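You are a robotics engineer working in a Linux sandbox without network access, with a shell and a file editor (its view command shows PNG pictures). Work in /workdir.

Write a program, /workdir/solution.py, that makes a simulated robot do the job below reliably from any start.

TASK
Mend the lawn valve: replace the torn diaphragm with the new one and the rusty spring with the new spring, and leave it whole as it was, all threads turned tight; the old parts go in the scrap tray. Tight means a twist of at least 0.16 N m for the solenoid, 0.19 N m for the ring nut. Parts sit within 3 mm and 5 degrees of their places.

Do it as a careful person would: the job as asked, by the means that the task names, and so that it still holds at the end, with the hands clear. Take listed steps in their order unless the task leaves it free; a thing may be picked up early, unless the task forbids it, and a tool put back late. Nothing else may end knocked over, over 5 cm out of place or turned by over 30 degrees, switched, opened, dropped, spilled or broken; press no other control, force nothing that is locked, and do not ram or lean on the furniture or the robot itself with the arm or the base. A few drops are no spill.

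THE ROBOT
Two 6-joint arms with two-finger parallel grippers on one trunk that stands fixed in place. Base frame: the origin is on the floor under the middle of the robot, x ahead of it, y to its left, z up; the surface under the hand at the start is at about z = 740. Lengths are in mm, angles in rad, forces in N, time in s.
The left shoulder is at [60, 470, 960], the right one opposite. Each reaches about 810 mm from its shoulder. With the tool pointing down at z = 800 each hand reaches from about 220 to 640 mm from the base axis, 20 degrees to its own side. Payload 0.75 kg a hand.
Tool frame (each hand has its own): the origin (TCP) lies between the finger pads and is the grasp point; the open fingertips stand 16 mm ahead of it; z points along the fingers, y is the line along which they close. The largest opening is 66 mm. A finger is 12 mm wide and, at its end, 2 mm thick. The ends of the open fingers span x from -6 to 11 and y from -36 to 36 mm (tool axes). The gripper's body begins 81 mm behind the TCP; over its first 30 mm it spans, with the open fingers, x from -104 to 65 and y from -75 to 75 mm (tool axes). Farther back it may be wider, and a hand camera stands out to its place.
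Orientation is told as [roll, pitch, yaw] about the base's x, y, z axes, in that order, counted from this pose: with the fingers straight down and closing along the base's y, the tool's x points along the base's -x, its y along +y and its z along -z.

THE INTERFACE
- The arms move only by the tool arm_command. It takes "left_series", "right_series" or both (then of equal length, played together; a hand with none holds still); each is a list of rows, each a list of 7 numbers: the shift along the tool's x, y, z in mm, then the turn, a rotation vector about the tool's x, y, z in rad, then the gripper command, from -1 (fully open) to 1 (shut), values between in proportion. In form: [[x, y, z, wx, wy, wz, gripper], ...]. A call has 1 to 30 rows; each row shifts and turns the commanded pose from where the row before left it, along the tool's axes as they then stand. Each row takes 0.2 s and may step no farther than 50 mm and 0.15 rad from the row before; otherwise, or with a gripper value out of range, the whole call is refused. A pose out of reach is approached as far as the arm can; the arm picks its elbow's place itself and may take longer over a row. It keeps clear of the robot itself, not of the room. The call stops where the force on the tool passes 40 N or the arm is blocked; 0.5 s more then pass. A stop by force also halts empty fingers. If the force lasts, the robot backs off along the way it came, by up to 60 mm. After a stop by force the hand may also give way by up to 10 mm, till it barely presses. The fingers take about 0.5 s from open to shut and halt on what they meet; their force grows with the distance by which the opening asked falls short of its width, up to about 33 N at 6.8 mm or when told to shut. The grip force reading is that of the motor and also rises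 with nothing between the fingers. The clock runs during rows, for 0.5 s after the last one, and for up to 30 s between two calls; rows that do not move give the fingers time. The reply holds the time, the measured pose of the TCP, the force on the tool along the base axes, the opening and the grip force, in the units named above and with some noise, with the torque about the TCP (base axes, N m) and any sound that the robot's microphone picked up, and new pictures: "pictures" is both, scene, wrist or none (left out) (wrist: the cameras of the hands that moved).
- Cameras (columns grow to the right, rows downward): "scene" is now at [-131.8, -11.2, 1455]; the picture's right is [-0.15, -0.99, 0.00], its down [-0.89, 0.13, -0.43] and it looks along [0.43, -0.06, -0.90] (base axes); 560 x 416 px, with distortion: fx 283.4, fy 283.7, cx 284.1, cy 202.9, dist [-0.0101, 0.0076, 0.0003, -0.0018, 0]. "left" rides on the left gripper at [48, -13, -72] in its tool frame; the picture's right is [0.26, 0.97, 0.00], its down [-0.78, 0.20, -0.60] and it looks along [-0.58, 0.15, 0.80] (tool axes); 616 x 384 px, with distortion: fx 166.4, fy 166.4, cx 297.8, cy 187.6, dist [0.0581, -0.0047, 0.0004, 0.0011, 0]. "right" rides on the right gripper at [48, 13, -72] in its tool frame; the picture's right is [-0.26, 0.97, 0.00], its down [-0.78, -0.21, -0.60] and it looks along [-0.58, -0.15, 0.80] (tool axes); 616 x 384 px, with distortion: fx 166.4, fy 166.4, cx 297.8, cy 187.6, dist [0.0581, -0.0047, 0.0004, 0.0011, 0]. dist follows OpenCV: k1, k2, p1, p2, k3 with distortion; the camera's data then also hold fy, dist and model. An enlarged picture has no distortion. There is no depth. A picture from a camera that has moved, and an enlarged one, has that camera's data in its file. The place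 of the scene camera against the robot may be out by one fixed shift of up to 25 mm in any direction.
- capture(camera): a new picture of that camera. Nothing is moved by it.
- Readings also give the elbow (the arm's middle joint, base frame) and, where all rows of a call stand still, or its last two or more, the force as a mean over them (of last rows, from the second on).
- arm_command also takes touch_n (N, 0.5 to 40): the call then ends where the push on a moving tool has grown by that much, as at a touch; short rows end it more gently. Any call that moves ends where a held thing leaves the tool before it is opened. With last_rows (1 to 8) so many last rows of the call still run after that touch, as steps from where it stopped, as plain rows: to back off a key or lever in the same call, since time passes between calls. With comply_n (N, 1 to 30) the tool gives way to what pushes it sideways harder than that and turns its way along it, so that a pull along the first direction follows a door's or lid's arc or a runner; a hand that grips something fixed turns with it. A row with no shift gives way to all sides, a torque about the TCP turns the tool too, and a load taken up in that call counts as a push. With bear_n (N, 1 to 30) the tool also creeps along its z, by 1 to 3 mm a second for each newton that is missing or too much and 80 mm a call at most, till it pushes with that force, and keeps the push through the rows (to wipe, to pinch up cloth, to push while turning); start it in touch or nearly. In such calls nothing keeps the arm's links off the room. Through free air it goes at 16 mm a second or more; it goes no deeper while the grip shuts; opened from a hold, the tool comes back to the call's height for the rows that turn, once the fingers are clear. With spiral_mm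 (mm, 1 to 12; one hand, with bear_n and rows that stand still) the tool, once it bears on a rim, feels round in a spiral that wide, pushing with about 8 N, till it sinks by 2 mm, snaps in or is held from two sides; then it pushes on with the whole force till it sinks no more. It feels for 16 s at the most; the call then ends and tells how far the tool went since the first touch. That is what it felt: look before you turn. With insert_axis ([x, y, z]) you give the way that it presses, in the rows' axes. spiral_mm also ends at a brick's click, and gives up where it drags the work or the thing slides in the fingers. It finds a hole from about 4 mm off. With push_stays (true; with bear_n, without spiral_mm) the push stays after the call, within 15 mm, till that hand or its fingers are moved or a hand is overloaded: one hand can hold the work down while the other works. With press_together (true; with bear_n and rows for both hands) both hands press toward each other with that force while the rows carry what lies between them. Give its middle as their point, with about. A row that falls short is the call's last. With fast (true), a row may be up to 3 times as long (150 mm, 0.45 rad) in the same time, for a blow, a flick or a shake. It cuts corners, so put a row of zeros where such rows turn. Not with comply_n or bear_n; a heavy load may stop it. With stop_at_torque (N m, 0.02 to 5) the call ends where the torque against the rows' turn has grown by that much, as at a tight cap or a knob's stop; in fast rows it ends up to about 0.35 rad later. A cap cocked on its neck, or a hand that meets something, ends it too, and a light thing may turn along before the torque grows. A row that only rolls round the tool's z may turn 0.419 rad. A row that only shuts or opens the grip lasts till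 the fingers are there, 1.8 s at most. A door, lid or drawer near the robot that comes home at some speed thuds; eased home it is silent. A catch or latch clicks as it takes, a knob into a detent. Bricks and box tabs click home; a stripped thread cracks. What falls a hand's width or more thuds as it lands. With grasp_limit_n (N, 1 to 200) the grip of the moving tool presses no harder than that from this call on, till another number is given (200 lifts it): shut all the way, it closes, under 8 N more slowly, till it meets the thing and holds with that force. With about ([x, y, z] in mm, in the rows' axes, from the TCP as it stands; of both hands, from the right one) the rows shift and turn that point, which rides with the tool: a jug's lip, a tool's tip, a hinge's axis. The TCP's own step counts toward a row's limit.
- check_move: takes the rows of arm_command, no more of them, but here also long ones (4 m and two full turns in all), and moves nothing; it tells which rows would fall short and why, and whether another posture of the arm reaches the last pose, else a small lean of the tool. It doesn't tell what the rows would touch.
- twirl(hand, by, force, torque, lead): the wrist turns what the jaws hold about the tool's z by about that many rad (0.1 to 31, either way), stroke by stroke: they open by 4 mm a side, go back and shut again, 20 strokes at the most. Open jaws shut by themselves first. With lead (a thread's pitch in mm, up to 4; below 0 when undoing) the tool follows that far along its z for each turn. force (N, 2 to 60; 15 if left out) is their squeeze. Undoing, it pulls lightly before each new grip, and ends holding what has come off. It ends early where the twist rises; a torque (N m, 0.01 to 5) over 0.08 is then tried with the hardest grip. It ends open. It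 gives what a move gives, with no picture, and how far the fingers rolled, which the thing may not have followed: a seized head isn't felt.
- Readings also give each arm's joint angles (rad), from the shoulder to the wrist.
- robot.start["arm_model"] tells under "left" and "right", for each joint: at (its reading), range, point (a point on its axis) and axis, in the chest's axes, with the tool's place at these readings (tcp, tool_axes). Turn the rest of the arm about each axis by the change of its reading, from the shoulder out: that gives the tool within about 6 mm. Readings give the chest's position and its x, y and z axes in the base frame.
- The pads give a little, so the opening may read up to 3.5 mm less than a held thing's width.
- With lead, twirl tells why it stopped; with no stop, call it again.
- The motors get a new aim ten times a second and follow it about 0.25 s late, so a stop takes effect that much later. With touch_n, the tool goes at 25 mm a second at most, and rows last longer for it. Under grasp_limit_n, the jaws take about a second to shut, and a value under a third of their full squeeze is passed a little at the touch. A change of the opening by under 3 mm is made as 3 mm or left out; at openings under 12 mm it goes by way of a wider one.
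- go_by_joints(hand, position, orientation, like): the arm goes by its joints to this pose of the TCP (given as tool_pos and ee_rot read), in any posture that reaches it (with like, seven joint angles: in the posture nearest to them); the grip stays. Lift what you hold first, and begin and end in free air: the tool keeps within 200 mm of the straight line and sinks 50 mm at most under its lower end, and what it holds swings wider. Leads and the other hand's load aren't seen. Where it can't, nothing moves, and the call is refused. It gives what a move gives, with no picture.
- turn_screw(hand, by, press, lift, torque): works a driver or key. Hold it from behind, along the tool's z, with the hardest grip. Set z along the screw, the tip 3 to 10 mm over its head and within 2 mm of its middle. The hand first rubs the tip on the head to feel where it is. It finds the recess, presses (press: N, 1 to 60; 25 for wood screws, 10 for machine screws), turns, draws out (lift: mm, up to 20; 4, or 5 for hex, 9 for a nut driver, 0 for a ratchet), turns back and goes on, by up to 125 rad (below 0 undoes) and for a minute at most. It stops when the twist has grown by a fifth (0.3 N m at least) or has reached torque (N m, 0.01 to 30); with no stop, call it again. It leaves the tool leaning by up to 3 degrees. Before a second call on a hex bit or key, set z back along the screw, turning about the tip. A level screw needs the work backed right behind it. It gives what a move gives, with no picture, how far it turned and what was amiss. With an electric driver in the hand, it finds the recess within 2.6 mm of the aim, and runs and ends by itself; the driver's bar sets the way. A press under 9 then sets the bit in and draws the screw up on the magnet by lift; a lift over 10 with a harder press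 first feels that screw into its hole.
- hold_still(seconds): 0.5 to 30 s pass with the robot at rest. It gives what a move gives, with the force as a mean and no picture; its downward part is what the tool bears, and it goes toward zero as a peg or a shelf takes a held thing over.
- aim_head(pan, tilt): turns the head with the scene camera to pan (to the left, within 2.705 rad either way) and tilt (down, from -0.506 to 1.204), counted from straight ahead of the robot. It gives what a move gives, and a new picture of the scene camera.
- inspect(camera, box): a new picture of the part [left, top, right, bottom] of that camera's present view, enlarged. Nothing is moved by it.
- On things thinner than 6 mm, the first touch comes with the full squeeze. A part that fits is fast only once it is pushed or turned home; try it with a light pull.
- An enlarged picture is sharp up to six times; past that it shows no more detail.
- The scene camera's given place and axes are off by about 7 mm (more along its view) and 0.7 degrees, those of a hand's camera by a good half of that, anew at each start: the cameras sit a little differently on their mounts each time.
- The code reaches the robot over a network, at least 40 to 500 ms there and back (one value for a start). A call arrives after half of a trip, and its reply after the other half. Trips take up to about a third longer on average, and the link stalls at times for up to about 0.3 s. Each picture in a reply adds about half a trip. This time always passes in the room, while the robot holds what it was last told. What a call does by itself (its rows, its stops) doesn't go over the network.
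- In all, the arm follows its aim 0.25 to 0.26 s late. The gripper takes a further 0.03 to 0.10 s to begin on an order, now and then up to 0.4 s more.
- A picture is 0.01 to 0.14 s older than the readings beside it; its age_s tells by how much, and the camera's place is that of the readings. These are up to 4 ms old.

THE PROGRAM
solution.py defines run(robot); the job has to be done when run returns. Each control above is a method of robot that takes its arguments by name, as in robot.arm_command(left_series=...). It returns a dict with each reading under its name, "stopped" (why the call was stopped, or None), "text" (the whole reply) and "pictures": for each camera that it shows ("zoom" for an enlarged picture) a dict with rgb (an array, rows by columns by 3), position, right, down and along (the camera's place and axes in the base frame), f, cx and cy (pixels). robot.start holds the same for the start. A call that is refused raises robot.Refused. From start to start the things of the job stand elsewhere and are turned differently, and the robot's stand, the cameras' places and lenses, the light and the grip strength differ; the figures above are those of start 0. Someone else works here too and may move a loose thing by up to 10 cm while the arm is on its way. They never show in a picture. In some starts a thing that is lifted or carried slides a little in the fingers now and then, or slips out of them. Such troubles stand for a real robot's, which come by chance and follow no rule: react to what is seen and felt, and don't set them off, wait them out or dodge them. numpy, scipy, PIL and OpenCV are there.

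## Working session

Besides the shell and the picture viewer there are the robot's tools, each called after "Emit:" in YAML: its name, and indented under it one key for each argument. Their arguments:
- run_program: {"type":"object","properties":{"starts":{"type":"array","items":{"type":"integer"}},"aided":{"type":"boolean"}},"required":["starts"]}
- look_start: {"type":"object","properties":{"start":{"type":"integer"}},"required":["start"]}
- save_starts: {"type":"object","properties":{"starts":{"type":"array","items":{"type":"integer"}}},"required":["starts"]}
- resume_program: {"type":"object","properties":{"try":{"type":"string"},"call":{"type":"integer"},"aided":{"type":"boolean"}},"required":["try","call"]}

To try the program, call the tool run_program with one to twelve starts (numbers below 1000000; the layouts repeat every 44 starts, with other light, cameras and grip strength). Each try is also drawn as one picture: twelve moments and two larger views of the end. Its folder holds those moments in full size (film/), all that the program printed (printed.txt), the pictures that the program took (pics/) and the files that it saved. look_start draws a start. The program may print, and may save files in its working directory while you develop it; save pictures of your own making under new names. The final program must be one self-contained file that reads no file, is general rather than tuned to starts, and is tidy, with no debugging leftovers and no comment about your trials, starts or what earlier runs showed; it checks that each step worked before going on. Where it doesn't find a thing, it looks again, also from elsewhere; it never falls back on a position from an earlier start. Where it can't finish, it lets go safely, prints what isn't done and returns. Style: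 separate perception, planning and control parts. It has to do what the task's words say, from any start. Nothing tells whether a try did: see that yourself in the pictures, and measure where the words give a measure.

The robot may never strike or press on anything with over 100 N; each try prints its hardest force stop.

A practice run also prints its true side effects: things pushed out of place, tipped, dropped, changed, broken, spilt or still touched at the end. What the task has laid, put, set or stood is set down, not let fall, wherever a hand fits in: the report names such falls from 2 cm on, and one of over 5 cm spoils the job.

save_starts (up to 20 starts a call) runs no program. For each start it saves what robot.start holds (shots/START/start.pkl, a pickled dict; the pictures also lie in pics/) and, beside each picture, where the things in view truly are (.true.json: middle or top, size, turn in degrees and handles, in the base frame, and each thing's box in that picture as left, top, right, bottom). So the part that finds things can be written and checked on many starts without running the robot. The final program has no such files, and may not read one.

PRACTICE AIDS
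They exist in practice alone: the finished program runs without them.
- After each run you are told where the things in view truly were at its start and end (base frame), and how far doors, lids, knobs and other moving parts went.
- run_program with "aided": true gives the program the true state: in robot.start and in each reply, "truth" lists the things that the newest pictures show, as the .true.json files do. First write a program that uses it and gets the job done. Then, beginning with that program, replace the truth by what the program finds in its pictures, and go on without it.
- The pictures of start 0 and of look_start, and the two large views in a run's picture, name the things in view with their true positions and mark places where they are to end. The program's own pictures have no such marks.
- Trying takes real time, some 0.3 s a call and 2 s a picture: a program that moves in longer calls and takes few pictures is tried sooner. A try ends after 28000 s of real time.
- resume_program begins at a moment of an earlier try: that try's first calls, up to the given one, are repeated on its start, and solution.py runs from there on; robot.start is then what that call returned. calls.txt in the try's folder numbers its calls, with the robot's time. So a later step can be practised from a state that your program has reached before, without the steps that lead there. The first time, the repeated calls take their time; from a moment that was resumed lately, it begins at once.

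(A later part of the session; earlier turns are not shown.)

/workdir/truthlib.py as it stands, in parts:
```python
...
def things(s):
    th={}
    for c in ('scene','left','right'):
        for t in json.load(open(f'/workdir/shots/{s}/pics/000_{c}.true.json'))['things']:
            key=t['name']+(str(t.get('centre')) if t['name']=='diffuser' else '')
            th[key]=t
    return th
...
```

```bash
cd /workdir && cat src/a_geometry.py src/b_fit.py src/c_shapes.py
```

```text
"""Mend a lawn valve: swap its diaphragm and spring, close it tight, scrap the old parts."""
from collections import namedtuple

import cv2
import numpy as np
from scipy.spatial.transform import Rotation

# ======================================================================== geometry
# Lengths are in mm, angles in rad.

UP = np.array([0.0, 0.0, 1.0])
TOOL_DOWN = np.diag([-1.0, 1.0, -1.0])


def turn(vector):
    return Rotation.from_rotvec(vector).as_matrix()


def turn_vector(matrix):
    return Rotation.from_matrix(matrix).as_rotvec()


def unit(v):
    v = np.asarray(v, float)
    return v / np.maximum(np.linalg.norm(v, axis=-1, keepdims=True), 1e-12)


def norm(v):
    return float(np.linalg.norm(v))


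def angle_between(a, b):
    return float(np.arccos(np.clip(unit(a) @ unit(b), -1, 1)))


def swing(a, b):
    """The smallest rotation that takes direction a to direction b."""
    return turn(unit(np.cross(a, b)) * angle_between(a, b))


def wrap(angle, period=2 * np.pi):
    return (angle + period / 2) % period - period / 2


def heading(angle):
    return np.array([np.cos(angle), np.sin(angle), 0.0])


def pointing_down(yaw):
    return turn(UP * yaw) @ TOOL_DOWN


class Pose:
    """A place p with axes R (columns)."""

    def __init__(self, p, R=None):
        self.p = np.array(p, float)
        self.R = np.eye(3) if R is None else np.array(R, float)

    def __matmul__(self, other):
        return Pose(self.at(other.p), self.R @ other.R)

    def at(self, points):
        return np.asarray(points, float) @ self.R.T + self.p

    def local(self, points):
        return (np.asarray(points, float) - self.p) @ self.R

    def inverse(self):
        return Pose(-self.p @ self.R, self.R.T)

    def shifted(self, by):
        return Pose(self.p + by, self.R)

    @property
    def axis(self):
        return self.R[:, 2]

    @property
    def yaw(self):
        return float(np.arctan2(self.R[1, 0], self.R[0, 0]))

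    @property
    def tilt(self):
        return angle_between(self.axis, UP)


# ======================================================================== perception: pictures and edge fitting

# Colour weights whose sum falls where an edge is crossed outward; ANY takes whatever contrast there is.
RED = (1.0, -0.5, -0.5)
GREEN = (-0.5, 1.0, -0.5)
BLUE = (-0.5, -0.5, 1.0)
DARK = (-0.4, -0.4, -0.2)
LIGHT = (0.3, 0.4, 0.3)
NOT_WOOD = (-0.9, -0.3, 0.6)
ANY = (0.0, 0.0, 0.0)

Edges = namedtuple('Edges', 'points tangents outward cues')
Fit = namedtuple('Fit', 'pose share count')


class View:
    """A picture with its camera's pose (axes: right, down, along) and the things known to block its sight."""

    def __init__(self, picture, camera=None):
        self.rgb = np.ascontiguousarray(picture['rgb'])
        self.smooth = cv2.GaussianBlur(self.rgb.astype(np.float32), (0, 0), 0.9)
        self.camera = camera or camera_pose(picture)
        self.f = picture['f']
        self.matrix = np.array([[self.f, 0, picture['cx']], [0, picture.get('fy', self.f), picture['cy']], [0, 0, 1.0]])
        self.dist = np.array(picture.get('dist', np.zeros(5)), float)
        self.size = np.array(self.rgb.shape[1::-1])
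        self.blockers = []

    def project(self, points):
        local = self.camera.local(points)
        xy = local[..., :2] / np.maximum(local[..., 2:], 1e-3)
        if self.dist.any():
            k1, k2, p1, p2, _ = self.dist
            x, y = xy[..., 0], xy[..., 1]
            r2 = np.minimum(x * x + y * y, 6.0)
            gain = 1 + k1 * r2 + k2 * r2 * r2
            xy = np.stack([x * gain + 2 * p1 * x * y + p2 * (r2 + 2 * x * x),
                           y * gain + 2 * p2 * x * y + p1 * (r2 + 2 * y * y)], -1)
        return xy * self.matrix[[0, 1], [0, 1]] + self.matrix[:2, 2]

    def ray(self, pixel):
        xy = cv2.undistortPoints(np.array([[pixel]], float), self.matrix, self.dist)[0, 0]
        return unit(self.camera.R @ [xy[0], xy[1], 1.0])

    def on_level(self, pixel, z):
        ray = self.ray(pixel)
        return self.camera.p + ray * (z - self.camera.p[2]) / min(ray[2], -1e-3)

    def pixels_per_mm(self, points):
        return self.f / np.maximum(self.camera.local(points)[..., 2], 1.0)

    def sees(self, points, border=3):
        pixels = self.project(points)
        clear = (pixels > border).all(-1) & (pixels < self.size - 1 - border).all(-1)
        clear &= self.camera.local(points)[..., 2] > 10
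        for blocker in self.blockers:
            clear &= ~blocker.hides(self.camera.p, points)
        return clear

    def sample(self, pixels, image=None):
        flat = np.asarray(pixels, np.float32).reshape(-1, 2)
        padded = np.resize(flat, ((len(flat) + 255) // 256, 256, 2))
        values = cv2.remap(self.smooth if image is None else image, padded, None, cv2.INTER_LINEAR,
                           borderMode=cv2.BORDER_REPLICATE)
        tail = values.shape[2:]
        return values.reshape((-1,) + tail)[:len(flat)].reshape(np.shape(pixels)[:-1] + tail)


def camera_pose(picture):
    u, _, v = np.linalg.svd(np.array([picture['right'], picture['down'], picture['along']], float).T)
    return Pose(picture['position'], u @ v)


class Hull:
    """A convex body, n . x <= d for each face, that hides what lies behind it."""

    def __init__(self, normals, offsets):
        self.normals, self.offsets = np.array(normals, float), np.array(offsets, float)

    def placed(self, pose):
        normals = self.normals @ pose.R.T
        return Hull(normals, self.offsets + normals @ pose.p)

    def hides(self, eye, points):
        rate = (np.asarray(points) - eye) @ self.normals.T
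        rate = np.where(np.abs(rate) < 1e-9, 1e-9, rate)
        cut = (self.offsets - self.normals @ eye) / rate
        enter = np.where(rate < 0, cut, 0).max(-1).clip(min=0)
        leave = np.where(rate > 0, cut, 1).min(-1).clip(max=1)
        return enter < leave


def drum(radius, low, high):
    sides = [heading(a) for a in np.arange(20) * np.pi / 10]
    return Hull(sides + [UP, -UP], [radius] * 20 + [high, -low])


def block(low, high):
    return Hull(np.vstack([np.eye(3), -np.eye(3)]), np.r_[high, -np.array(low, float)])


def line_edge(a, b, outward, cue, count):
    a, b = np.array(a, float), np.array(b, float)
    points = a + np.outer((np.arange(count) + 0.5) / count, b - a)
    return Edges(points, *(np.tile(v, (count, 1)) for v in (unit(b - a), np.array(outward, float), cue)))


def ring_edge(radius, z, cue, count=48, eye=None, side=0):
    """A level circle; side 1 keeps the half of it that a drum of this radius turns to the eye, -1 the other half."""
    angles = (np.arange(count) + 0.5) * 2 * np.pi / count
    radial = np.stack([np.cos(angles), np.sin(angles), 0 * angles], 1)
    if side:
        radial = radial[side * (radial @ eye - radius) > 0]
    return Edges(radial * radius + UP * z, np.cross(UP, radial), radial, np.tile(cue, (len(radial), 1)))


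def wall_edges(radius, low, high, cue, eye, count=8):
    """The two outlines of an upright drum."""
    spread = np.arccos(min(radius / max(norm(eye[:2]), 1e-6), 1.0))
    if spread < 0.3:
        return []
    sides = [heading(np.arctan2(eye[1], eye[0]) + s * spread) for s in (-1, 1)]
    return [line_edge(n * radius + UP * low, n * radius + UP * high, n, cue, count) for n in sides]


def joined(pieces, eye, hulls=()):
    """Edge pieces as one set, without the points that the given bodies hide."""
    edges = Edges(*(np.concatenate(column) for column in zip(*pieces)))
    keep = np.ones(len(edges.points), bool)
    for hull in hulls:
        keep &= ~hull.hides(eye, edges.points)
    return Edges(*(column[keep] for column in edges))


def trace(view, shape, pose):
    """The shape's visible edge points (in its own axes) with their pixels, outward picture normals and cues."""
    edges = shape(pose.local(view.camera.p))
    edges = Edges(*(column[view.sees(pose.at(edges.points))] for column in edges))
    pixels = view.project(pose.at(edges.points))
    along = unit(view.project(pose.at(edges.points + 0.1 * edges.tangents)) - pixels)
    normals = np.stack([along[:, 1], -along[:, 0]], 1)
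    outward = view.project(pose.at(edges.points + 0.1 * edges.outward)) - pixels
    normals *= np.where((normals * outward).sum(1) < 0, -1, 1)[:, None]
    return edges.points, pixels, normals, edges.cues


def contrast(step, cues):
    """How well a colour step (inside minus outside) answers its cue."""
    signed = (step * cues).sum(-1)
    return np.where(np.any(cues != 0, -1), signed, 0.6 * np.linalg.norm(step, axis=-1))


def find_edges(view, pixels, normals, cues, reach):
    """For each point, the offset along its normal (within reach, px) of the best edge, and that edge's strength."""
    half = int(np.ceil(reach.max())) + 2
    offsets = np.arange(-half, half + 1.0)
    line = pixels[:, None] + offsets[:, None] * normals[:, None]
    beside = 1.2 * normals[:, None, ::-1] * [1, -1]
    profile = (view.sample(line) + view.sample(line + beside) + view.sample(line - beside)) / 3
    strength = contrast(profile[:, :-2] - profile[:, 2:], cues[:, None])
    before, here, after = strength[:, :-2], strength[:, 1:-1], strength[:, 2:]
    offsets = offsets[2:-2]
    peak = (here >= before) & (here > after) & (here > 0) & (np.abs(offsets) <= reach[:, None])
    score = np.where(peak, np.sqrt(here.clip(min=0)) * np.exp(-0.7 * (offsets / reach[:, None]) ** 2), 0)
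    rows, best = np.arange(len(pixels)), score.argmax(1)
    bend = (before - 2 * here + after)[rows, best].clip(max=-1e-6)
    fine = (0.5 * (before - after)[rows, best] / bend).clip(-0.5, 0.5)
    return offsets[best] + fine, np.where(score[rows, best] > 0, here[rows, best], 0)


def slide(view, shape, pose, reach):
    """The pose moved across the line of sight, by up to reach, to where the shape's edges have most contrast."""
    points, pixels, normals, cues = trace(view, shape, pose)
    if len(points) < 8:
        return pose
    middle = pose.at(points.mean(0))
    scale = float(view.pixels_per_mm(middle))
    stride = max(1.5, reach * scale / 14)
    grid = np.arange(-14, 15)[np.abs(np.arange(-14, 15)) * stride <= reach * scale + 1] * stride
    shifts = np.stack(np.meshgrid(grid, grid), -1).reshape(-1, 2)
    image = cv2.GaussianBlur(view.smooth, (0, 0), 0.5 * stride)
    moved = pixels + shifts[:, None]
    step = view.sample(moved - stride * normals, image) - view.sample(moved + stride * normals, image)
    score = np.tanh(contrast(step, cues) / 40).mean(1)
    best = shifts[np.argmax(score - 0.03 * np.linalg.norm(shifts, axis=1) / (reach * scale))]
    return pose.shifted(view.camera.R[:, :2] @ best / scale)


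def fit(view, shape, pose, windows, shift=10.0, lean=0.1, spin=1e-4):
    """Fit a shape's pose to a picture's edges, searching within each of the windows (mm) in turn.

    shift, lean and spin tell how well the given pose is known. The share is that of edge points which agree."""
    prior = 1 / np.r_[np.broadcast_to(shift, 3), lean, lean, spin]
    first, state = pose, np.zeros(6)

    def moved(s):
        return Pose(first.p + s[:3], first.R @ turn(s[3:]))

    share, count = 0.0, 0
    for window in windows:
        points, pixels, normals, cues = trace(view, shape, moved(state))
        count = len(points)
        if count < 8:
            return Fit(moved(state), 0.0, count)
        reach = (window * view.pixels_per_mm(moved(state).at(points))).clip(2.5, 60)
        offset, strength = find_edges(view, pixels, normals, cues, reach)
        found = pixels + offset[:, None] * normals
        trust = (strength / 12).clip(0, 1) * (strength > 3)

        def misses(s):
            return ((view.project(moved(s).at(points)) - found) * normals).sum(1)

        for spread in (1.0, 0.6, 0.35, 0.2, 0.2):
            miss = misses(state)
            slope = np.stack([(misses(state + d) - miss) / d.sum() for d in np.diag([0.01] * 3 + [1e-4] * 3)], 1)
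            weight = trust / (1 + (miss / np.maximum(spread * reach, 0.7)) ** 2) ** 2
            normal = slope.T @ (slope * weight[:, None]) + np.diag(prior ** 2)
            state = state - np.linalg.solve(normal, slope.T @ (weight * miss) + prior ** 2 * state)
        allowed = np.maximum(1.2, 0.5 * view.pixels_per_mm(moved(state).at(points)))
        share = float(np.mean((np.abs(misses(state)) < allowed) & (trust > 0)))
    return Fit(moved(state), share, count)


# ======================================================================== perception: what the things look like
# Each shape maps the eye's place, in the thing's own axes (origin: middle of its foot, z up), to the edges it shows.

FINGER_MIDDLE = 2.6      # the fingertips' middle along the tool's x
FINGER_END = 16.0
OPEN = 66.0


def finger_shape(width):
    def shape(eye):
        pieces = []
        for s in (-1, 1):
            def at(x, y, back):
                return [FINGER_MIDDLE + x, s * (width / 2 + y), FINGER_END - back]
            pieces += [line_edge(at(-4.6, -0.1, 0), at(4.0, -0.1, 0), [0, -0.3 * s, 1], DARK, 12),
                       line_edge(at(-5.44, 0.0, 1), at(-13.24, 2.19, 24), [-1, 0, 0], DARK, 14),
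                       line_edge(at(5.22, 2.57, 2), at(9.82, 12.14, 24), [0.3, s, 0], DARK, 14)]
        return joined(pieces, eye)
    return shape


def finger_hulls(width, margin=0.8):
    hulls = []
    for s in (-1, 1):
        normals = unit([[0, 0, 1], [0, -s, -0.095], [0, s, 0.45], [1, 0, 0.26], [-1, 0, 0.34], [0, 0, -1]])
        points = np.array([[0, 0, 0], [0, s * width / 2, 0], [0, s * (width / 2 + 1.7), 0],
                           [5, 0, 0], [-5.1, 0, 0], [0, 0, -100]]) + [FINGER_MIDDLE, 0, FINGER_END]
        hulls.append(Hull(normals, (normals * points).sum(1) + margin))
    return hulls


def plate_edges(eye):
    corners = np.array([[100, 55, 0], [-100, 55, 0], [-100, -55, 0], [100, -55, 0]], float)
    pieces = []
    for a, b in zip(corners, np.roll(corners, -1, 0)):
        outward = unit(a + b)
        level = UP * (0 if outward @ (eye - a) > 0 else 8)
        pieces.append(line_edge(a + level, b + level, outward, NOT_WOOD, int(norm(a - b) / 5)))
    return pieces


BODY_HULLS = [drum(27, 8, 70), block([-102, -17, 8], [102, 17, 48])]


def whole_valve(eye):
    pieces = plate_edges(eye) + [ring_edge(9, 136, RED, 32), ring_edge(20.5, 80, DARK)]
    return joined(pieces, eye, BODY_HULLS + [drum(31, 58, 78), drum(20, 78, 97), drum(14.5, 97, 133)])


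def valve_body(eye):
    return joined(plate_edges(eye), eye, BODY_HULLS)
```

```bash
cd /workdir && cat src/e_control.py dev/dbg.py dev/viz.py
```

```text
# ======================================================================== control: one arm with its hand and camera

class Trouble(Exception):
    """A step did not work."""


class Chain:
    """Kinematics of one arm as its motors read it: waist, shoulder, elbow, forearm, wrist pitch, wrist roll."""
    JOINTS = [0, 1, 3, 4, 5, 6]

    def __init__(self, model, chest):
        self.zero = np.array(model['at'])[self.JOINTS]
        self.limits = np.array(model['range'])[self.JOINTS]
        self.points = chest.at(np.array(model['point'])[self.JOINTS])
        self.axes = unit(np.array(model['axis'])[self.JOINTS]) @ chest.R.T
        u, _, v = np.linalg.svd(np.array(model['tool_axes']).T)
        self.tool = chest @ Pose(model['tcp'], u @ v)
        self.shoulder = self.points[1]
        self.span = norm(self.points[2] - self.shoulder) + norm(self.points[4] - self.points[2])
        self.hand = norm(self.tool.p - self.points[4])

    def forward(self, q):
        """The tool's pose and the joints' axes and points."""
        link, axes, points = Pose(np.zeros(3)), [], []
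        for axis, point, rotation in zip(self.axes, self.points, turn(self.axes * (q - self.zero)[:, None])):
            axes.append(link.R @ axis)
            points.append(link.at(point))
            link = link @ Pose(point - rotation @ point, rotation)
        return link @ self.tool, np.array(axes), np.array(points)

    def jacobian(self, q):
        tool, axes, points = self.forward(q)
        return np.hstack([np.cross(axes, tool.p - points), axes]).T

    def solve(self, goal, q, pose_at=None):
        """The joint angles near q that bring the tool (or what pose_at makes of the angles) to the goal."""
        scale = np.array([1, 1, 1, 200, 200, 200.0])
        for _ in range(50):
            pose = pose_at(q) if pose_at else self.forward(q)[0]
            miss = np.r_[goal.p - pose.p, turn_vector(goal.R @ pose.R.T)] * scale
            slope = self.jacobian(q) * scale[:, None]
            step = np.linalg.solve(slope.T @ slope + 4 * np.eye(6), slope.T @ miss)
            q = q + step * min(1.0, 0.3 / max(np.abs(step).max(), 1e-9))
            q[2] = max(q[2], 0.22)
            if np.abs(step).max() < 2e-5:
                break
        return q


class Link:
    """The robot, with its latest readings."""

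    def __init__(self, robot):
        self.robot, self.readings = robot, robot.start

    def call(self, name, **arguments):
        reply = getattr(self.robot, name)(**arguments)
        if 'left_tool_pos' in reply:
            self.readings = reply
        return reply


class Hand:
    """Poses given to and by a Hand are its readings, corrected by what its camera has seen."""
    # How far a joint's aim has to turn back before the joint follows.
    SLACK = np.array([0.006, 0.022, 0.009, 0.005, 0.006, 0.009])
    SPARE_REACH = 3.0

    def __init__(self, link, side):
        self.link, self.side = link, side
        start = link.readings
        self.chain = Chain(start['arm_model'][side], Pose(start['chest position'], np.array(start['chest axes']).T))
        self.raw_camera = start['pictures'][side]
        s = 1 if side == 'left' else -1
        self.nominal_mount = camera_pose({
            'position': [48.3, -12.8 * s, -72.4], 'right': [0.256 * s, 0.9667, 0],
            'down': [-0.7757, 0.2055 * s, -0.5968], 'along': [-0.5768, 0.1528 * s, 0.8024]})
        self.mount = self.nominal_mount
        self.camera_bias = self.read().p - (camera_pose(self.raw_camera) @ self.mount.inverse()).p
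        self.twist = np.zeros(2)       # error of the read orientation about the forearm and the wrist's pitch axis
        self.shift = np.zeros(3)       # error of the read place
        self.opening = OPEN
        self.stopped = None
        self.resync()

    # ---- state

    def reading(self, name):
        return self.link.readings[f'{self.side}_{name}']

    def read(self):
        return Pose(self.reading('tool_pos'), Rotation.from_euler('xyz', self.reading('ee_rot')).as_matrix() @ TOOL_DOWN)

    @property
    def width(self):
        return float(self.reading('gripper_width'))

    def joints(self, read=None):
        return self.chain.solve(read or self.read(), np.array(self.reading('joint angles'))[Chain.JOINTS])

    def pose_at(self, q):
        tool, axes, _ = self.chain.forward(q)
        return Pose(tool.p + self.shift, turn(self.twist @ axes[3:5]) @ tool.R)

    def pose(self):
        return self.pose_at(self.joints())

    def resync(self):
        """Start afresh from where the arm is, after the robot has set its aim by itself."""
        self.aim, self.way = self.joints(), np.zeros(6)
        self.goal = self.aim.copy()

    def level_by(self, axis):
        """Correct the read orientation so that a direction, seen in a thing that stands upright, points up."""
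        axes = self.chain.forward(self.joints())[1][3:5]
        self.twist = self.twist + np.linalg.solve(axes[:, :2].T, turn_vector(swing(axis, UP))[:2])

    # ---- reach

    def bearing(self, place):
        return float(np.arctan2(*(np.asarray(place)[:2] - self.chain.shoulder[:2])[::-1]))

    def distance(self, place):
        return norm(np.asarray(place)[:2] - self.chain.shoulder[:2])

    def down(self, place, roll=0.0):
        """Axes of the tool pointing down at a place, the camera toward the shoulder unless rolled."""
        return pointing_down(self.bearing(place) + roll)

    def within_reach(self, pose, pivot=None):
        """The pose, leaned outward about the pivot as little as the arm's length demands."""
        pivot = pose.p if pivot is None else pivot
        across = np.cross(heading(self.bearing(pose.p)), UP)
        error = turn(self.twist @ [heading(self.bearing(pose.p)), -across])
        for lean in np.arange(0, 1.0, 0.005):
            rotation = turn(across * lean)
            leaned = Pose(pivot + rotation @ (pose.p - pivot), rotation @ pose.R)
            wrist = leaned.p - self.shift - self.chain.hand * error.T @ leaned.axis
            if norm(wrist - self.chain.shoulder) < self.chain.span - self.SPARE_REACH:
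                return leaned
        raise Trouble(f'the {self.side} hand cannot reach {np.round(pose.p)}')

    def joints_for(self, pose):
        q = self.joints()
        here = self.pose_at(q)
        swung = wrap(self.bearing(pose.p) - self.bearing(here.p))
        q[0] += swung * self.chain.axes[0][2]
        q = self.chain.solve(pose, q, self.pose_at)
        q[5] = wrap(q[5])
        return np.clip(q, self.chain.limits[:, 0] + 0.02, self.chain.limits[:, 1] - 0.02)

    # ---- moving

    def send(self, rows, **options):
        self.stopped = None
        for first in range(0, len(rows), 30):
            reply = self.link.call('arm_command', **{f'{self.side}_series': rows[first:first + 30]}, **options)
            self.stopped = reply['stopped']
            if self.stopped:
                self.resync()
                break
        return not self.stopped

    def row(self, shift=(0, 0, 0), rotation=(0, 0, 0)):
        return [float(v) for v in (*shift, *rotation, np.clip(1 - 2 * self.opening / OPEN, -1, 1))]

    def drive(self, aim, step=30.0, rest=0, **options):
        """Lead the aim along a straight line to these joint angles."""
        start, end = self.chain.forward(self.aim)[0], self.chain.forward(aim)[0]
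        turned = max(norm(turn_vector(start.R.T @ end.R)), abs(aim[5] - self.aim[5]))
        count = int(max(norm(end.p - start.p) / step, turned / min(0.12, step / 150))) + 1
        rows, last = [], start
        for part in np.arange(1, count + 1) / count:
            pose = Pose(start.p + part * (end.p - start.p), self.chain.forward(self.aim + part * (aim - self.aim))[0].R)
            rows.append(self.row(last.local(pose.p), turn_vector(last.R.T @ pose.R)))
            last = pose
        self.aim = aim
        return self.send(rows + [self.row()] * rest, **options)

    def nudge(self, change, least=0.0015, **options):
        """Turn the joints by so much from where they are, taking up each one's slack."""
        way = np.where(np.abs(change) > least, np.sign(change), self.way)
        aim = self.aim + np.where(np.abs(change) > least, change, 0) + (way - self.way) * self.SLACK / 2
        aim[2] = max(aim[2], 0.26)
        self.way = way
        return self.drive(aim, **options)

    def move(self, pose, step=30.0, **options):
        q = self.joints_for(self.within_reach(pose))
        return self.nudge(q - self.joints(), step=step, **options)

    def settle(self, pose, across=0.7, along=1.5, point=(0, 0, 0), tries=12):
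        """Bring a point of the tool to where it is in this pose; the wrist, which sticks least, does the last bit."""
        pose = self.within_reach(pose, pose.at(point))
        goal, wanted = self.joints_for(pose), pose.at(point)
        for _ in range(tries):
            q = self.joints()
            now = self.pose_at(q)
            miss = wanted - now.at(point)
            askew = norm(turn_vector(pose.R @ now.R.T)[:2])
            if norm(miss[:2]) < across and abs(miss[2]) < along and askew < 0.025:
                return True
            if norm(miss[:2]) > 4 or abs(miss[2]) >= along or askew >= 0.025:
                change, least = goal - q, 0.003
            else:
                _, axes, points = self.chain.forward(q)
                slope = np.cross(axes[3:5], now.at(point) - self.shift - points[3:5])[:, :2].T
                change, least = np.r_[0, 0, 0, np.linalg.solve(slope, miss[:2]), 0], 0.35 * across / 200
            if not self.nudge(change, least, step=10):
                return False
        return False

    def grip(self, opening, force=None):
        self.opening = opening
        self.send([self.row()] * 2, **({'grasp_limit_n': force} if force else {}))
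        return self.width

    # ---- seeing

    def look(self, points=None, margin=6):
        """A picture from the hand's camera: all it sees, or an enlargement of the part that holds these points."""
        if points is None:
            picture = self.link.call('capture', camera=self.side)['pictures'][self.side]
        else:
            box = box_around(View(self.raw_camera, self.pose() @ self.mount), points, margin)
            picture = self.link.call('inspect', camera=self.side, box=box)['pictures']['zoom']
        read = (camera_pose(picture) @ self.nominal_mount.inverse()).shifted(self.camera_bias)
        tool = self.pose_at(self.joints(read))
        view = View(picture, tool @ self.mount)
        view.tool = tool
        view.blockers = [hull.placed(tool) for hull in finger_hulls(self.width)]
        return view

    def calibrate(self):
        """Find how the camera sits on its mount from where it sees the fingertips."""
        shape = finger_shape(self.width)
        view = self.look(self.pose().at(shape(None).points), margin=12)
        view.blockers = []
        found = fit(view, shape, slide(view, shape, view.tool, 10), (4, 2, 1, 0.6), 5.0, 0.007, 0.007)
        if found.share > 0.8:
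            self.mount = found.pose.inverse() @ view.camera
        return found.share > 0.8


def box_around(view, points, margin):
    """The part of a picture that holds the points, no smaller than what can be enlarged sharply."""
    pixels = view.project(points).reshape(-1, 2).clip(0, view.size - 1)
    low, high = pixels.min(0) - margin, pixels.max(0) + margin
    half = np.minimum(np.maximum((high - low) / 2, view.size / 12), view.size / 2)
    middle = ((low + high) / 2).clip(half, view.size - half)
    return [int(round(v)) for v in (*(middle - half), *(middle + half))]

# ---- development hooks
import pickle as _pk, os as _os
from PIL import Image as _Im
np.set_printoptions(precision=2, suppress=True, linewidth=170)
class DBG: n=0; link=None
def say(*a): print('[%3d %5.0fs]'%(DBG.n, DBG.link.readings['time']), *a, flush=True)
_call=Link.call
def _c(self,name,**kw):
    DBG.link=self; DBG.n+=1; r=_call(self,name,**kw)
    if r.get('stopped'): say('STOPPED',name,r['stopped'])
    for l in r.get('text','').split('\n'):
        if 'sound' in l or 'heard' in l: say('SOUND',l)
    return r
Link.call=_c
def state(h,tag=''):
    DBG.link=h.link; p=h.pose(); say(tag,h.side,p.p,'tilt',np.degrees(turn_vector(swing(-UP,p.axis))[:2]),'w',h.width,h.reading('grip_force'),'F',np.array(h.reading('contact_force')),'M',np.array(h.reading('moment')),'lag',((h.aim-h.joints())*1000).round().astype(int),'q6 %.2f'%h.joints()[5])
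def keep(view,name,items=(),scale=1):
    im=cv2.resize(view.rgb,None,fx=scale,fy=scale,interpolation=cv2.INTER_CUBIC)
    for shape,pose in items:
        for p in trace(view,shape,pose)[1]: cv2.circle(im,tuple(np.round(((p+.5)*scale-.5)*16).astype(int)),14,(255,0,255),-1,cv2.LINE_AA,4)
    _Im.fromarray(im).save(f'z_{DBG.n:03d}_{name}.png')
    _pk.dump(dict(rgb=view.rgb,cam=(view.camera.p,view.camera.R),K=view.matrix,dist=view.dist,tool=(view.tool.p,view.tool.R) if hasattr(view,'tool') else None,blockers=[(b.normals,b.offsets) for b in view.blockers],poses=[(p.p,p.R) for s,p in items]),open(f'z_{DBG.n:03d}_{name}.pkl','wb'))
def truth(link,name):
    for t in link.readings.get('truth',[]):
        if t['name']==name: return t
def stash(hands,**extra):
    _pk.dump(dict(hands={h.side:dict(twist=h.twist,shift=h.shift,mount=(h.mount.p,h.mount.R),aim=h.aim,way=h.way,opening=h.opening,bias=h.camera_bias) for h in hands},**extra),open('stash.pkl','wb')); say('stashed at call',DBG.n)
def unstash(robot,run):
    st=_pk.load(open(f'/workdir/runs/{run}/stash.pkl','rb')); s0=_pk.load(open(f"/workdir/shots/{run.split('start')[1]}/start.pkl",'rb'))
    link=Link(robot); now=link.readings; link.readings=s0; hs={}
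    for side,d in st['hands'].items():
        h=Hand(link,side); hs[side]=h
        h.twist,h.shift,h.mount,h.aim,h.way,h.opening,h.camera_bias=d['twist'],d['shift'],Pose(*d['mount']),d['aim'],d['way'],d['opening'],d['bias']
    link.readings=now; DBG.link=link
    return link,hs,st
def scene_zoom(link,centre,radius,name):
    v=View(link.robot.start['pictures']['scene']) if 'scene' in link.robot.start.get('pictures',{}) else DBG.scene
    pts=np.array(centre)+radius*np.r_[np.eye(3),-np.eye(3)]
    keep(View(link.call('inspect',camera='scene',box=box_around(v,pts,2))['pictures']['zoom']),name)
from PIL import Image
import pickle, sys, os
np.set_printoptions(precision=2, suppress=True, linewidth=170)
def draw(view, items, scale=2, crop=None):
    im = cv2.resize(view.rgb, None, fx=scale, fy=scale, interpolation=cv2.INTER_CUBIC)
    for shape, pose, col in items:
        pts, px, n, cues = trace(view, shape, pose)
        for p in px:
            cv2.circle(im, tuple(np.round(((p + 0.5) * scale - 0.5) * 16).astype(int)), 20, col, -1, cv2.LINE_AA, 4)
    if crop is not None: im = im[int(crop[1]*scale):int(crop[3]*scale), int(crop[0]*scale):int(crop[2]*scale)]
    return im
def tiles(ims, out, cols=2, scale=1.0):
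    sys.path.insert(0, '/workdir'); from mont import mont
    mont(ims, out, cols, scale)
def rot_of(rpy): return Rotation.from_euler('xyz', rpy).as_matrix() @ TOOL_DOWN
```

```bash
cd /workdir && cat dev/e4.py dev/e5.py dev/e6.py truthlib.py mont.py
```

```text
PLATE_PTS=np.array([[x,y,z] for x in(-100,100) for y in(-55,55) for z in(0,)]+[[0,0,137]],float)
def see_valve(h,V,shape,first=False,tag='valve'):
    v=h.look(V.at(PLATE_PTS),margin=25 if first else 8)
    F=fit(v,shape,slide(v,shape,V,35 if first else 6),(10,5,2.5,1.5,1.5) if first else (4,2,1.5),20,0.1,0.1)
    keep(v,tag,[(shape,F.pose)])
    rel=v.tool.inverse()@F.pose; h.level_by(F.pose.axis); W=h.pose()@rel
    W=Pose(W.p,turn(UP*W.yaw))
    say('valve',W.p,'share %.2f'%F.share,F.count,'tilt %.2f'%np.degrees(F.pose.tilt),'twist',np.degrees(h.twist))
    return W
def run(robot):
    link=Link(robot); L=Hand(link,'left'); R=Hand(link,'right'); DBG.link=link
    R.move(Pose([300,-400,1000],pointing_down(0)))
    t=truth(link,'lawn valve body'); V=Pose([*t['centre'][:2],740],turn(UP*np.radians(t['yaw'])))
    h=L; h.move(Pose(V.p+UP*230,h.down(V.p))); state(h)
    say('cal',h.calibrate(),h.mount.p,np.degrees(turn_vector(h.mount.R@h.nominal_mount.R.T)))
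    V=see_valve(h,V,whole_valve,True)
    for z in (185,135,105):
        n=DBG.n; ok=h.settle(Pose(V.p+UP*z,h.down(V.p)),1.0,3); state(h,f'settle {ok} {DBG.n-n}')
        V=see_valve(h,V,whole_valve)
    for z in (100,90,82,75):
        n=DBG.n; ok=h.settle(Pose(V.p+UP*z,h.down(V.p)),0.8,2); state(h,f'settle {ok} {DBG.n-n}')
    keep(h.look(),'low'); scene_zoom(link,V.p+UP*90,70,'s')
    stash([L,R],V=(V.p,V.R))
    h.grip(0,20); state(h,'gripped'); keep(h.look(),'grip')
    for i in range(3):
        r=link.call('twirl',hand='left',by=-6.3,force=20,torque=1.0,lead=-2); h.resync(); say(r['text']); state(h,'twirl'); say([k for k in r if not k.startswith(('left_','right_'))])
        scene_zoom(link,V.p+UP*90,70,'s'); say(truth(link,'ring nut'))
def roll(h,by,rate=0.3,**kw):
    n=int(abs(by)/rate)+1; h.aim=h.aim+np.r_[0,0,0,0,0,by*ROLL]
    return h.send([h.row(rotation=(0,0,by/n))]*n,**kw)
def nut(link):
    t=truth(link,'ring nut'); b=truth(link,'valve bonnet'); s=truth(link,'solenoid')
    say('   nut',t and (t['centre'],t['yaw'],t['tilt']),'bonnet',b and (b['centre'],b['yaw'],b['tilt']),'sol',s and (s['centre'],s['yaw']))
def run(robot):
    global ROLL
    link,hs,st=unstash(robot,'010_start0'); h=hs['left']; V=Pose(*st['V']); DBG.scene=View(_pk.load(open('/workdir/shots/0/start.pkl','rb'))['pictures']['scene'])
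    ROLL=float(np.sign(h.chain.axes[5]@h.chain.tool.axis)); say('ROLL',ROLL,h.joints())
    h.settle(Pose(V.p+UP*79,h.down(V.p)),0.8,2); state(h)
    roll(h,2.7); state(h,'wound')
    for k in range(2):
        h.grip(0,30); state(h,'gripped')
        for i in range(9):
            roll(h,-0.6,pictures='wrist'); state(h,'roll'); nut(link)
        keep(h.look(),'low')
        h.grip(66); state(h,'open'); roll(h,5.4); state(h,'back',)
    stash(hs.values(),V=(V.p,V.R))
    scene_zoom(link,V.p+UP*90,70,'s'); keep(h.look(),'low'); nut(link)
exec(open('/workdir/dev/e5.py').read().split('def run')[0])
def run(robot):
    global ROLL
    link,hs,st=unstash(robot,'011_start0'); h=hs['left']; V=Pose(*st['V']); DBG.scene=View(_pk.load(open('/workdir/shots/0/start.pkl','rb'))['pictures']['scene'])
    ROLL=-1
    for k in range(3):
        h.grip(0,30); state(h,'gripped')
        z0=h.pose().p[2]; aim=h.aim.copy(); h.move(h.pose().shifted(UP*8)); state(h,'pull'); nut(link)
        if h.pose().p[2]>z0+4: break
        for i in range(9):
            roll(h,-0.6,pictures='wrist'); state(h,'roll'); nut(link)
            if h.pose().p[2]>z0+6: break
        else:
            a=aim.copy(); a[5]=h.aim[5]; h.drive(a); h.grip(66); state(h,'open'); roll(h,5.4); state(h,'back',); continue
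        break
    keep(h.look(),'free')
    R=h.pose().R
    for z in (95,110,130,150,175):
        h.settle(Pose(V.p+UP*z,R),1.5,4); state(h,'up'); keep(h.look(h.pose().at([[x,y,z] for x in(-32,32) for y in(-32,32) for z in(-8,16)]),2),'nut'); 
    scene_zoom(link,V.p+UP*120,80,'s')
    stash(hs.values(),V=(V.p,V.R))
import json,pickle,os,numpy as np
def things(s):
    th={}
    for c in ('scene','left','right'):
        for t in json.load(open(f'/workdir/shots/{s}/pics/000_{c}.true.json'))['things']:
            key=t['name']+(str(t.get('centre')) if t['name']=='diffuser' else '')
            th[key]=t
    return th
def start(s): return pickle.load(open(f'/workdir/shots/{s}/start.pkl','rb'))
import sys
from PIL import Image
def mont(files,out,cols=2,scale=1.0):
    ims=[Image.open(f).convert('RGB') if isinstance(f,str) else Image.fromarray(f) for f in files]
    ims=[i.resize((int(i.width*scale),int(i.height*scale)),Image.LANCZOS) for i in ims]
    w=max(i.width for i in ims);h=max(i.height for i in ims)
    rows=(len(ims)+cols-1)//cols
    M=Image.new('RGB',(w*cols,h*rows))
    for k,i in enumerate(ims): M.paste(i,((k%cols)*w,(k//cols)*h))
    M.save(out)
if __name__=='__main__':
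    mont(sys.argv[4:],sys.argv[1],int(sys.argv[2]),float(sys.argv[3]))
```

```bash
cd /workdir && ls runs/012_start0 runs/012_start0/pics | head -120; tail -5 runs/012_start0/calls.txt; tail -30 runs/012_start0/printed.txt; python3 -c "
from truthlib import *
for k,t in things(0).items(): print(k,t)"
```

```text
runs/012_start0:
calls.txt
film
film.png
pics
printed.txt
solution.py
stash.pkl
z_043_free.pkl
z_043_free.png
z_048_nut.pkl
z_048_nut.png
z_050_nut.pkl
z_050_nut.png
z_052_nut.pkl
z_052_nut.png
z_054_nut.pkl
z_054_nut.png
z_056_nut.pkl
z_056_nut.png
z_057_s.pkl
z_057_s.png

runs/012_start0/pics:
075_left.json
075_left.png
076_left.json
076_left.png
078_left.json
078_left.png
079_left.json
079_left.png
080_left.json
080_left.png
082_left.json
082_left.png
083_left.json
083_left.png
084_left.json
084_left.png
086_left.json
086_left.png
093_left.json
093_left.png
094_left.json
094_left.png
096_left.json
096_left.png
097_left.json
097_left.png
098_left.json
098_left.png
099_left.json
099_left.png
101_left.json
101_left.png
102_left.json
102_left.png
103_left.json
103_left.png
111_left.json
111_left.png
112_left.json
112_left.png
113_left.json
113_left.png
114_left.json
114_left.png
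115_left.json
115_left.png
117_left.json
117_left.png
118_left.json
118_left.png
119_left.json
119_left.png
120_left.json
120_left.png
125_left.json
125_left.png
131_zoom.json
131_zoom.png
133_zoom.json
133_zoom.png
135_zoom.json
135_zoom.png
138_zoom.json
138_zoom.png
140_zoom.json
140_zoom.png
141_zoom.json
141_zoom.png
107 180.3 s arm_command
108 180.8 s inspect
109 182.7 s arm_command
110 183.1 s inspect
111 183.9 s inspect
[ 28   142s] back left [305.1 -17.1 824. ] tilt [-0.69 -0.07] w 66.0 0.1 F [-1.3  1.4  0.4] M [0.04 0.03 0.06] lag [ -2  -7   8   2  -7 -12] q6 -2.66
[ 29   144s] gripped left [308.4 -15.6 824.3] tilt [-0.65 -0.27] w 57.6 32.7 F [-3.2  7.   0.3] M [ 0.11 -0.36  0.1 ] lag [ 3 -6  8  6 -7 -8] q6 -2.66
[ 30   145s] pull left [308.3 -15.5 824.3] tilt [-0.66 -0.28] w 57.6 32.6 F [ 0.1  1.7 -8. ] M [-0.16 -0.44  0.09] lag [  3 -16  -1   6  13  -6] q6 -2.67
[ 30   145s]    nut ([302.0, -12.0, 818.0], 136.0, 0) bonnet ([302.0, -12.0, 823.0], -60.0, 0) sol ([302.0, -12.0, 856.0], -60.0)
[ 31   146s] roll left [309.4 -13.2 824.3] tilt [ 0.05 -0.33] w 57.6 33.2 F [ 1.4 -1.7 -3.6] M [ 0.7  -0.22 -0.06] lag [  4 -19   3  13   0   0] q6 -2.07
[ 31   146s]    nut ([302.0, -12.0, 819.0], 170.0, 0) bonnet ([302.0, -12.0, 823.0], -61.0, 0) sol ([302.0, -12.0, 856.0], -61.0)
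[ 32   148s] roll left [308.8 -10.9 824.7] tilt [ 0.56 -0.03] w 57.6 32.6 F [-1.7  5.  -0.8] M [ 0.06 -0.25 -0.17] lag [  5 -17   1  12 -11   4] q6 -1.48
[ 32   148s]    nut ([302.0, -12.0, 819.0], -156.0, 0) bonnet ([302.0, -12.0, 823.0], -61.0, 0) sol ([302.0, -12.0, 856.0], -61.0)
[ 33   150s] roll left [306.8  -9.6 824.7] tilt [1.1  0.32] w 57.6 33.1 F [-3.3  8.5  1.3] M [-0.43 -0.82 -0.21] lag [  3 -18   3  10 -23   6] q6 -0.88
[ 33   150s]    nut ([302.0, -12.0, 819.0], -122.0, 0) bonnet ([302.0, -12.0, 823.0], -61.0, 0) sol ([302.0, -12.0, 856.0], -61.0)
[ 34   152s] roll left [304.4  -9.3 825.1] tilt [1.34 0.57] w 57.6 32.6 F [-1.9  0.3  2.5] M [ 0.33 -0.36 -0.18] lag [  0 -17   2   7 -30   6] q6 -0.28
[ 34   152s]    nut ([302.0, -12.0, 819.0], -88.0, 0) bonnet ([302.0, -12.0, 823.0], -61.0, 0) sol ([302.0, -12.0, 856.0], -61.0)
[ 35   154s] roll left [302.4 -10.7 825.1] tilt [1.04 0.75] w 57.6 32.6 F [-2.2  4.   1.6] M [ 0.38  0.1  -0.07] lag [ -2 -15   0   1 -26   2] q6 0.33
[ 35   154s]    nut ([303.0, -12.0, 820.0], -53.0, 0) bonnet ([302.0, -12.0, 823.0], -60.0, 0) sol ([302.0, -12.0, 856.0], -60.0)
[ 36   155s] roll left [300.9 -12.9 825.3] tilt [0.53 0.71] w 57.6 32.9 F [-0.8 -1.3  0.7] M [ 0.33  0.1  -0.03] lag [ -5 -14  -2  -2 -16  -2] q6 0.93
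[ 36   155s]    nut ([303.0, -12.0, 820.0], -19.0, 1) bonnet ([302.0, -12.0, 823.0], -60.0, 0) sol ([302.0, -12.0, 856.0], -60.0)
[ 37   157s] roll left [301.1 -15.2 825.3] tilt [0.03 0.51] w 57.6 32.8 F [-2.1  0.7  0.7] M [ 0.2   0.05 -0.07] lag [ -6 -15   0  -3  -8   1] q6 1.53
[ 37   157s]    nut ([303.0, -12.0, 820.0], 16.0, 1) bonnet ([302.0, -12.0, 823.0], -60.0, 0) sol ([302.0, -12.0, 856.0], -60.0)
[ 38   159s] roll left [302.7 -17.1 826.4] tilt [-0.42  0.2 ] w 57.6 32.9 F [ 0.8 -3.6 -0.9] M [ 0.11 -0.01 -0.06] lag [ -6 -15   5  -1  -2   6] q6 2.12
[ 38   159s]    nut ([303.0, -12.0, 821.0], 50.0, 2) bonnet ([302.0, -12.0, 823.0], -60.0, 0) sol ([302.0, -12.0, 856.0], -60.0)
[ 39   161s] roll left [304.9 -17.2 826.6] tilt [-0.64 -0.02] w 57.6 33.3 F [ 1.3 -3.7 -2.1] M [ 0.05  0.08 -0.01] lag [ -3 -15   5   1   3  -1] q6 2.73
[ 39   161s]    nut ([302.0, -11.0, 821.0], 85.0, 2) bonnet ([302.0, -12.0, 823.0], -60.0, 0) sol ([302.0, -12.0, 856.0], -60.0)
[ 41   163s] open left [305.5 -19.  826.4] tilt [-1.12 -0.31] w 66.0 0.1 F [-1.7  3.   0.4] M [-0.07 -0.09  0.03] lag [-3 -4 12  2 -5 -8] q6 2.74
[ 42   168s] back left [305.1 -16.8 824.1] tilt [-0.74 -0.16] w 66.0 0.0 F [-3.4  5.6  0. ] M [-0.07 -0.05  0.03] lag [ -2  -5   4   3  -4 -16] q6 -2.66
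[ 47   174s] up left [308.4 -16.3 832.1] tilt [-1.11 -0.22] w 66.0 0.0 F [ 1.6 -3.7 -3.4] M [ 0.11 -0.01 -0.09] lag [  3 -25   6   6  -6  -4] q6 -2.66
[ 49   176s] up left [306.9 -14.5 845.8] tilt [-1.03  0.09] w 66.0 0.0 F [ 2.1 -5.2 -3.5] M [-0.06 -0.06  0.06] lag [  3 -20  -5   1   9  -9] q6 -2.67
[ 51   178s] up left [308.  -13.6 864.1] tilt [-0.31 -0.01] w 66.0 0.0 F [-0.4 -0.6 -4. ] M [-0.06  0.02 -0.03] lag [  3 -23  -6  -3   5  -2] q6 -2.66
[ 53   180s] up left [308.7 -14.1 886.7] tilt [-0.4  -0.22] w 66.0 0.0 F [ 1.   0.  -4.2] M [-0.06  0.05 -0.06] lag [  2 -25  -1   0  -3  -6] q6 -2.66
[ 55   183s] up left [307.8 -15.3 911.2] tilt [-0.87 -0.06] w 66.0 0.1 F [ 0.4 -0.3 -3.9] M [-0.04 -0.09  0.11] lag [  1 -25  -1   2  -2 -12] q6 -2.66
[ 57   183s] stashed at call 57
lawn valve body {'name': 'lawn valve body', 'centre': [305.0, -13.0, 775.0], 'size': [200.0, 110.0, 70.0], 'yaw': -59.0, 'tilt': 0, 'foot_top_z': [740.0, 810.0], 'box': [354, -19, 498, 104]}
new diaphragm {'name': 'new diaphragm', 'centre': [427.0, 162.0, 750.0], 'size': [44.0, 44.0, 19.0], 'yaw': 12.0, 'tilt': 0, 'foot_top_z': [740.0, 759.0], 'box': [507, 64, 544, 94]}
new spring {'name': 'new spring', 'centre': [284.0, 215.0, 760.0], 'size': [20.0, 19.0, 23.0], 'yaw': -118.0, 'tilt': 0, 'foot_top_z': [749.0, 772.0]}
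valve bonnet {'name': 'valve bonnet', 'centre': [305.0, -13.0, 823.0], 'size': [49.0, 49.0, 38.0], 'yaw': -59.0, 'tilt': 0, 'foot_top_z': [804.0, 842.0], 'box': [445, -18, 493, 35]}
solenoid {'name': 'solenoid', 'centre': [305.0, -13.0, 856.0], 'size': [28.0, 28.0, 43.0], 'yaw': -59.0, 'tilt': 0, 'foot_top_z': [834.0, 877.0], 'box': [466, -21, 529, 24]}
ring nut {'name': 'ring nut', 'centre': [305.0, -13.0, 810.0], 'size': [60.0, 60.0, 20.0], 'yaw': -59.0, 'tilt': 0, 'foot_top_z': [800.0, 820.0], 'box': [427, -18, 495, 47]}
scrap {'name': 'scrap', 'top': [379.0, -317.0, 744.0], 'size': [144.0, 104.0], 'yaw': -100.0}
scrap tray {'name': 'scrap tray', 'centre': [379.0, -317.0, 754.0], 'size': [150.0, 110.0, 28.0], 'yaw': -100.0, 'tilt': 0, 'foot_top_z': [740.0, 768.0], 'box': [222, 88, 301, 149]}
diffuser[210.0, -200.0, 752.0] {'name': 'diffuser', 'centre': [210.0, -200.0, 752.0], 'size': [51.0, 51.0, 24.0], 'yaw': -79.0, 'tilt': 0, 'foot_top_z': [740.0, 764.0], 'box': [287, -10, 318, 9]}
valve spares board {'name': 'valve spares board', 'centre': [304.0, 281.0, 744.0], 'size': [170.0, 120.0, 9.0], 'yaw': -77.0, 'tilt': 0, 'foot_top_z': [740.0, 749.0], 'box': [582, -29, 645, 35]}
leaflet {'name': 'leaflet', 'centre': [667.0, -93.0, 873.0], 'size': [420.0, 193.0, 265.0], 'yaw': -90.0, 'tilt': 0, 'foot_top_z': [740.0, 1005.0], 'box': [294, 173, 556, 333]}
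diffuser[410.0, -520.0, 752.0] {'name': 'diffuser', 'centre': [410.0, -520.0, 752.0], 'size': [51.0, 51.0, 24.0], 'yaw': -4.0, 'tilt': 0, 'foot_top_z': [740.0, 764.0], 'box': [178, 141, 205, 163]}
```

View /workdir/start0/pics/000_scene.png

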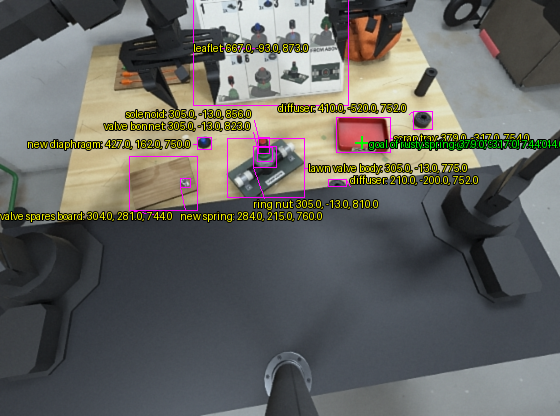

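```bash
cd /workdir && ls view pics | head -80
```

```text
pics:

view:
a.png
b.png
```

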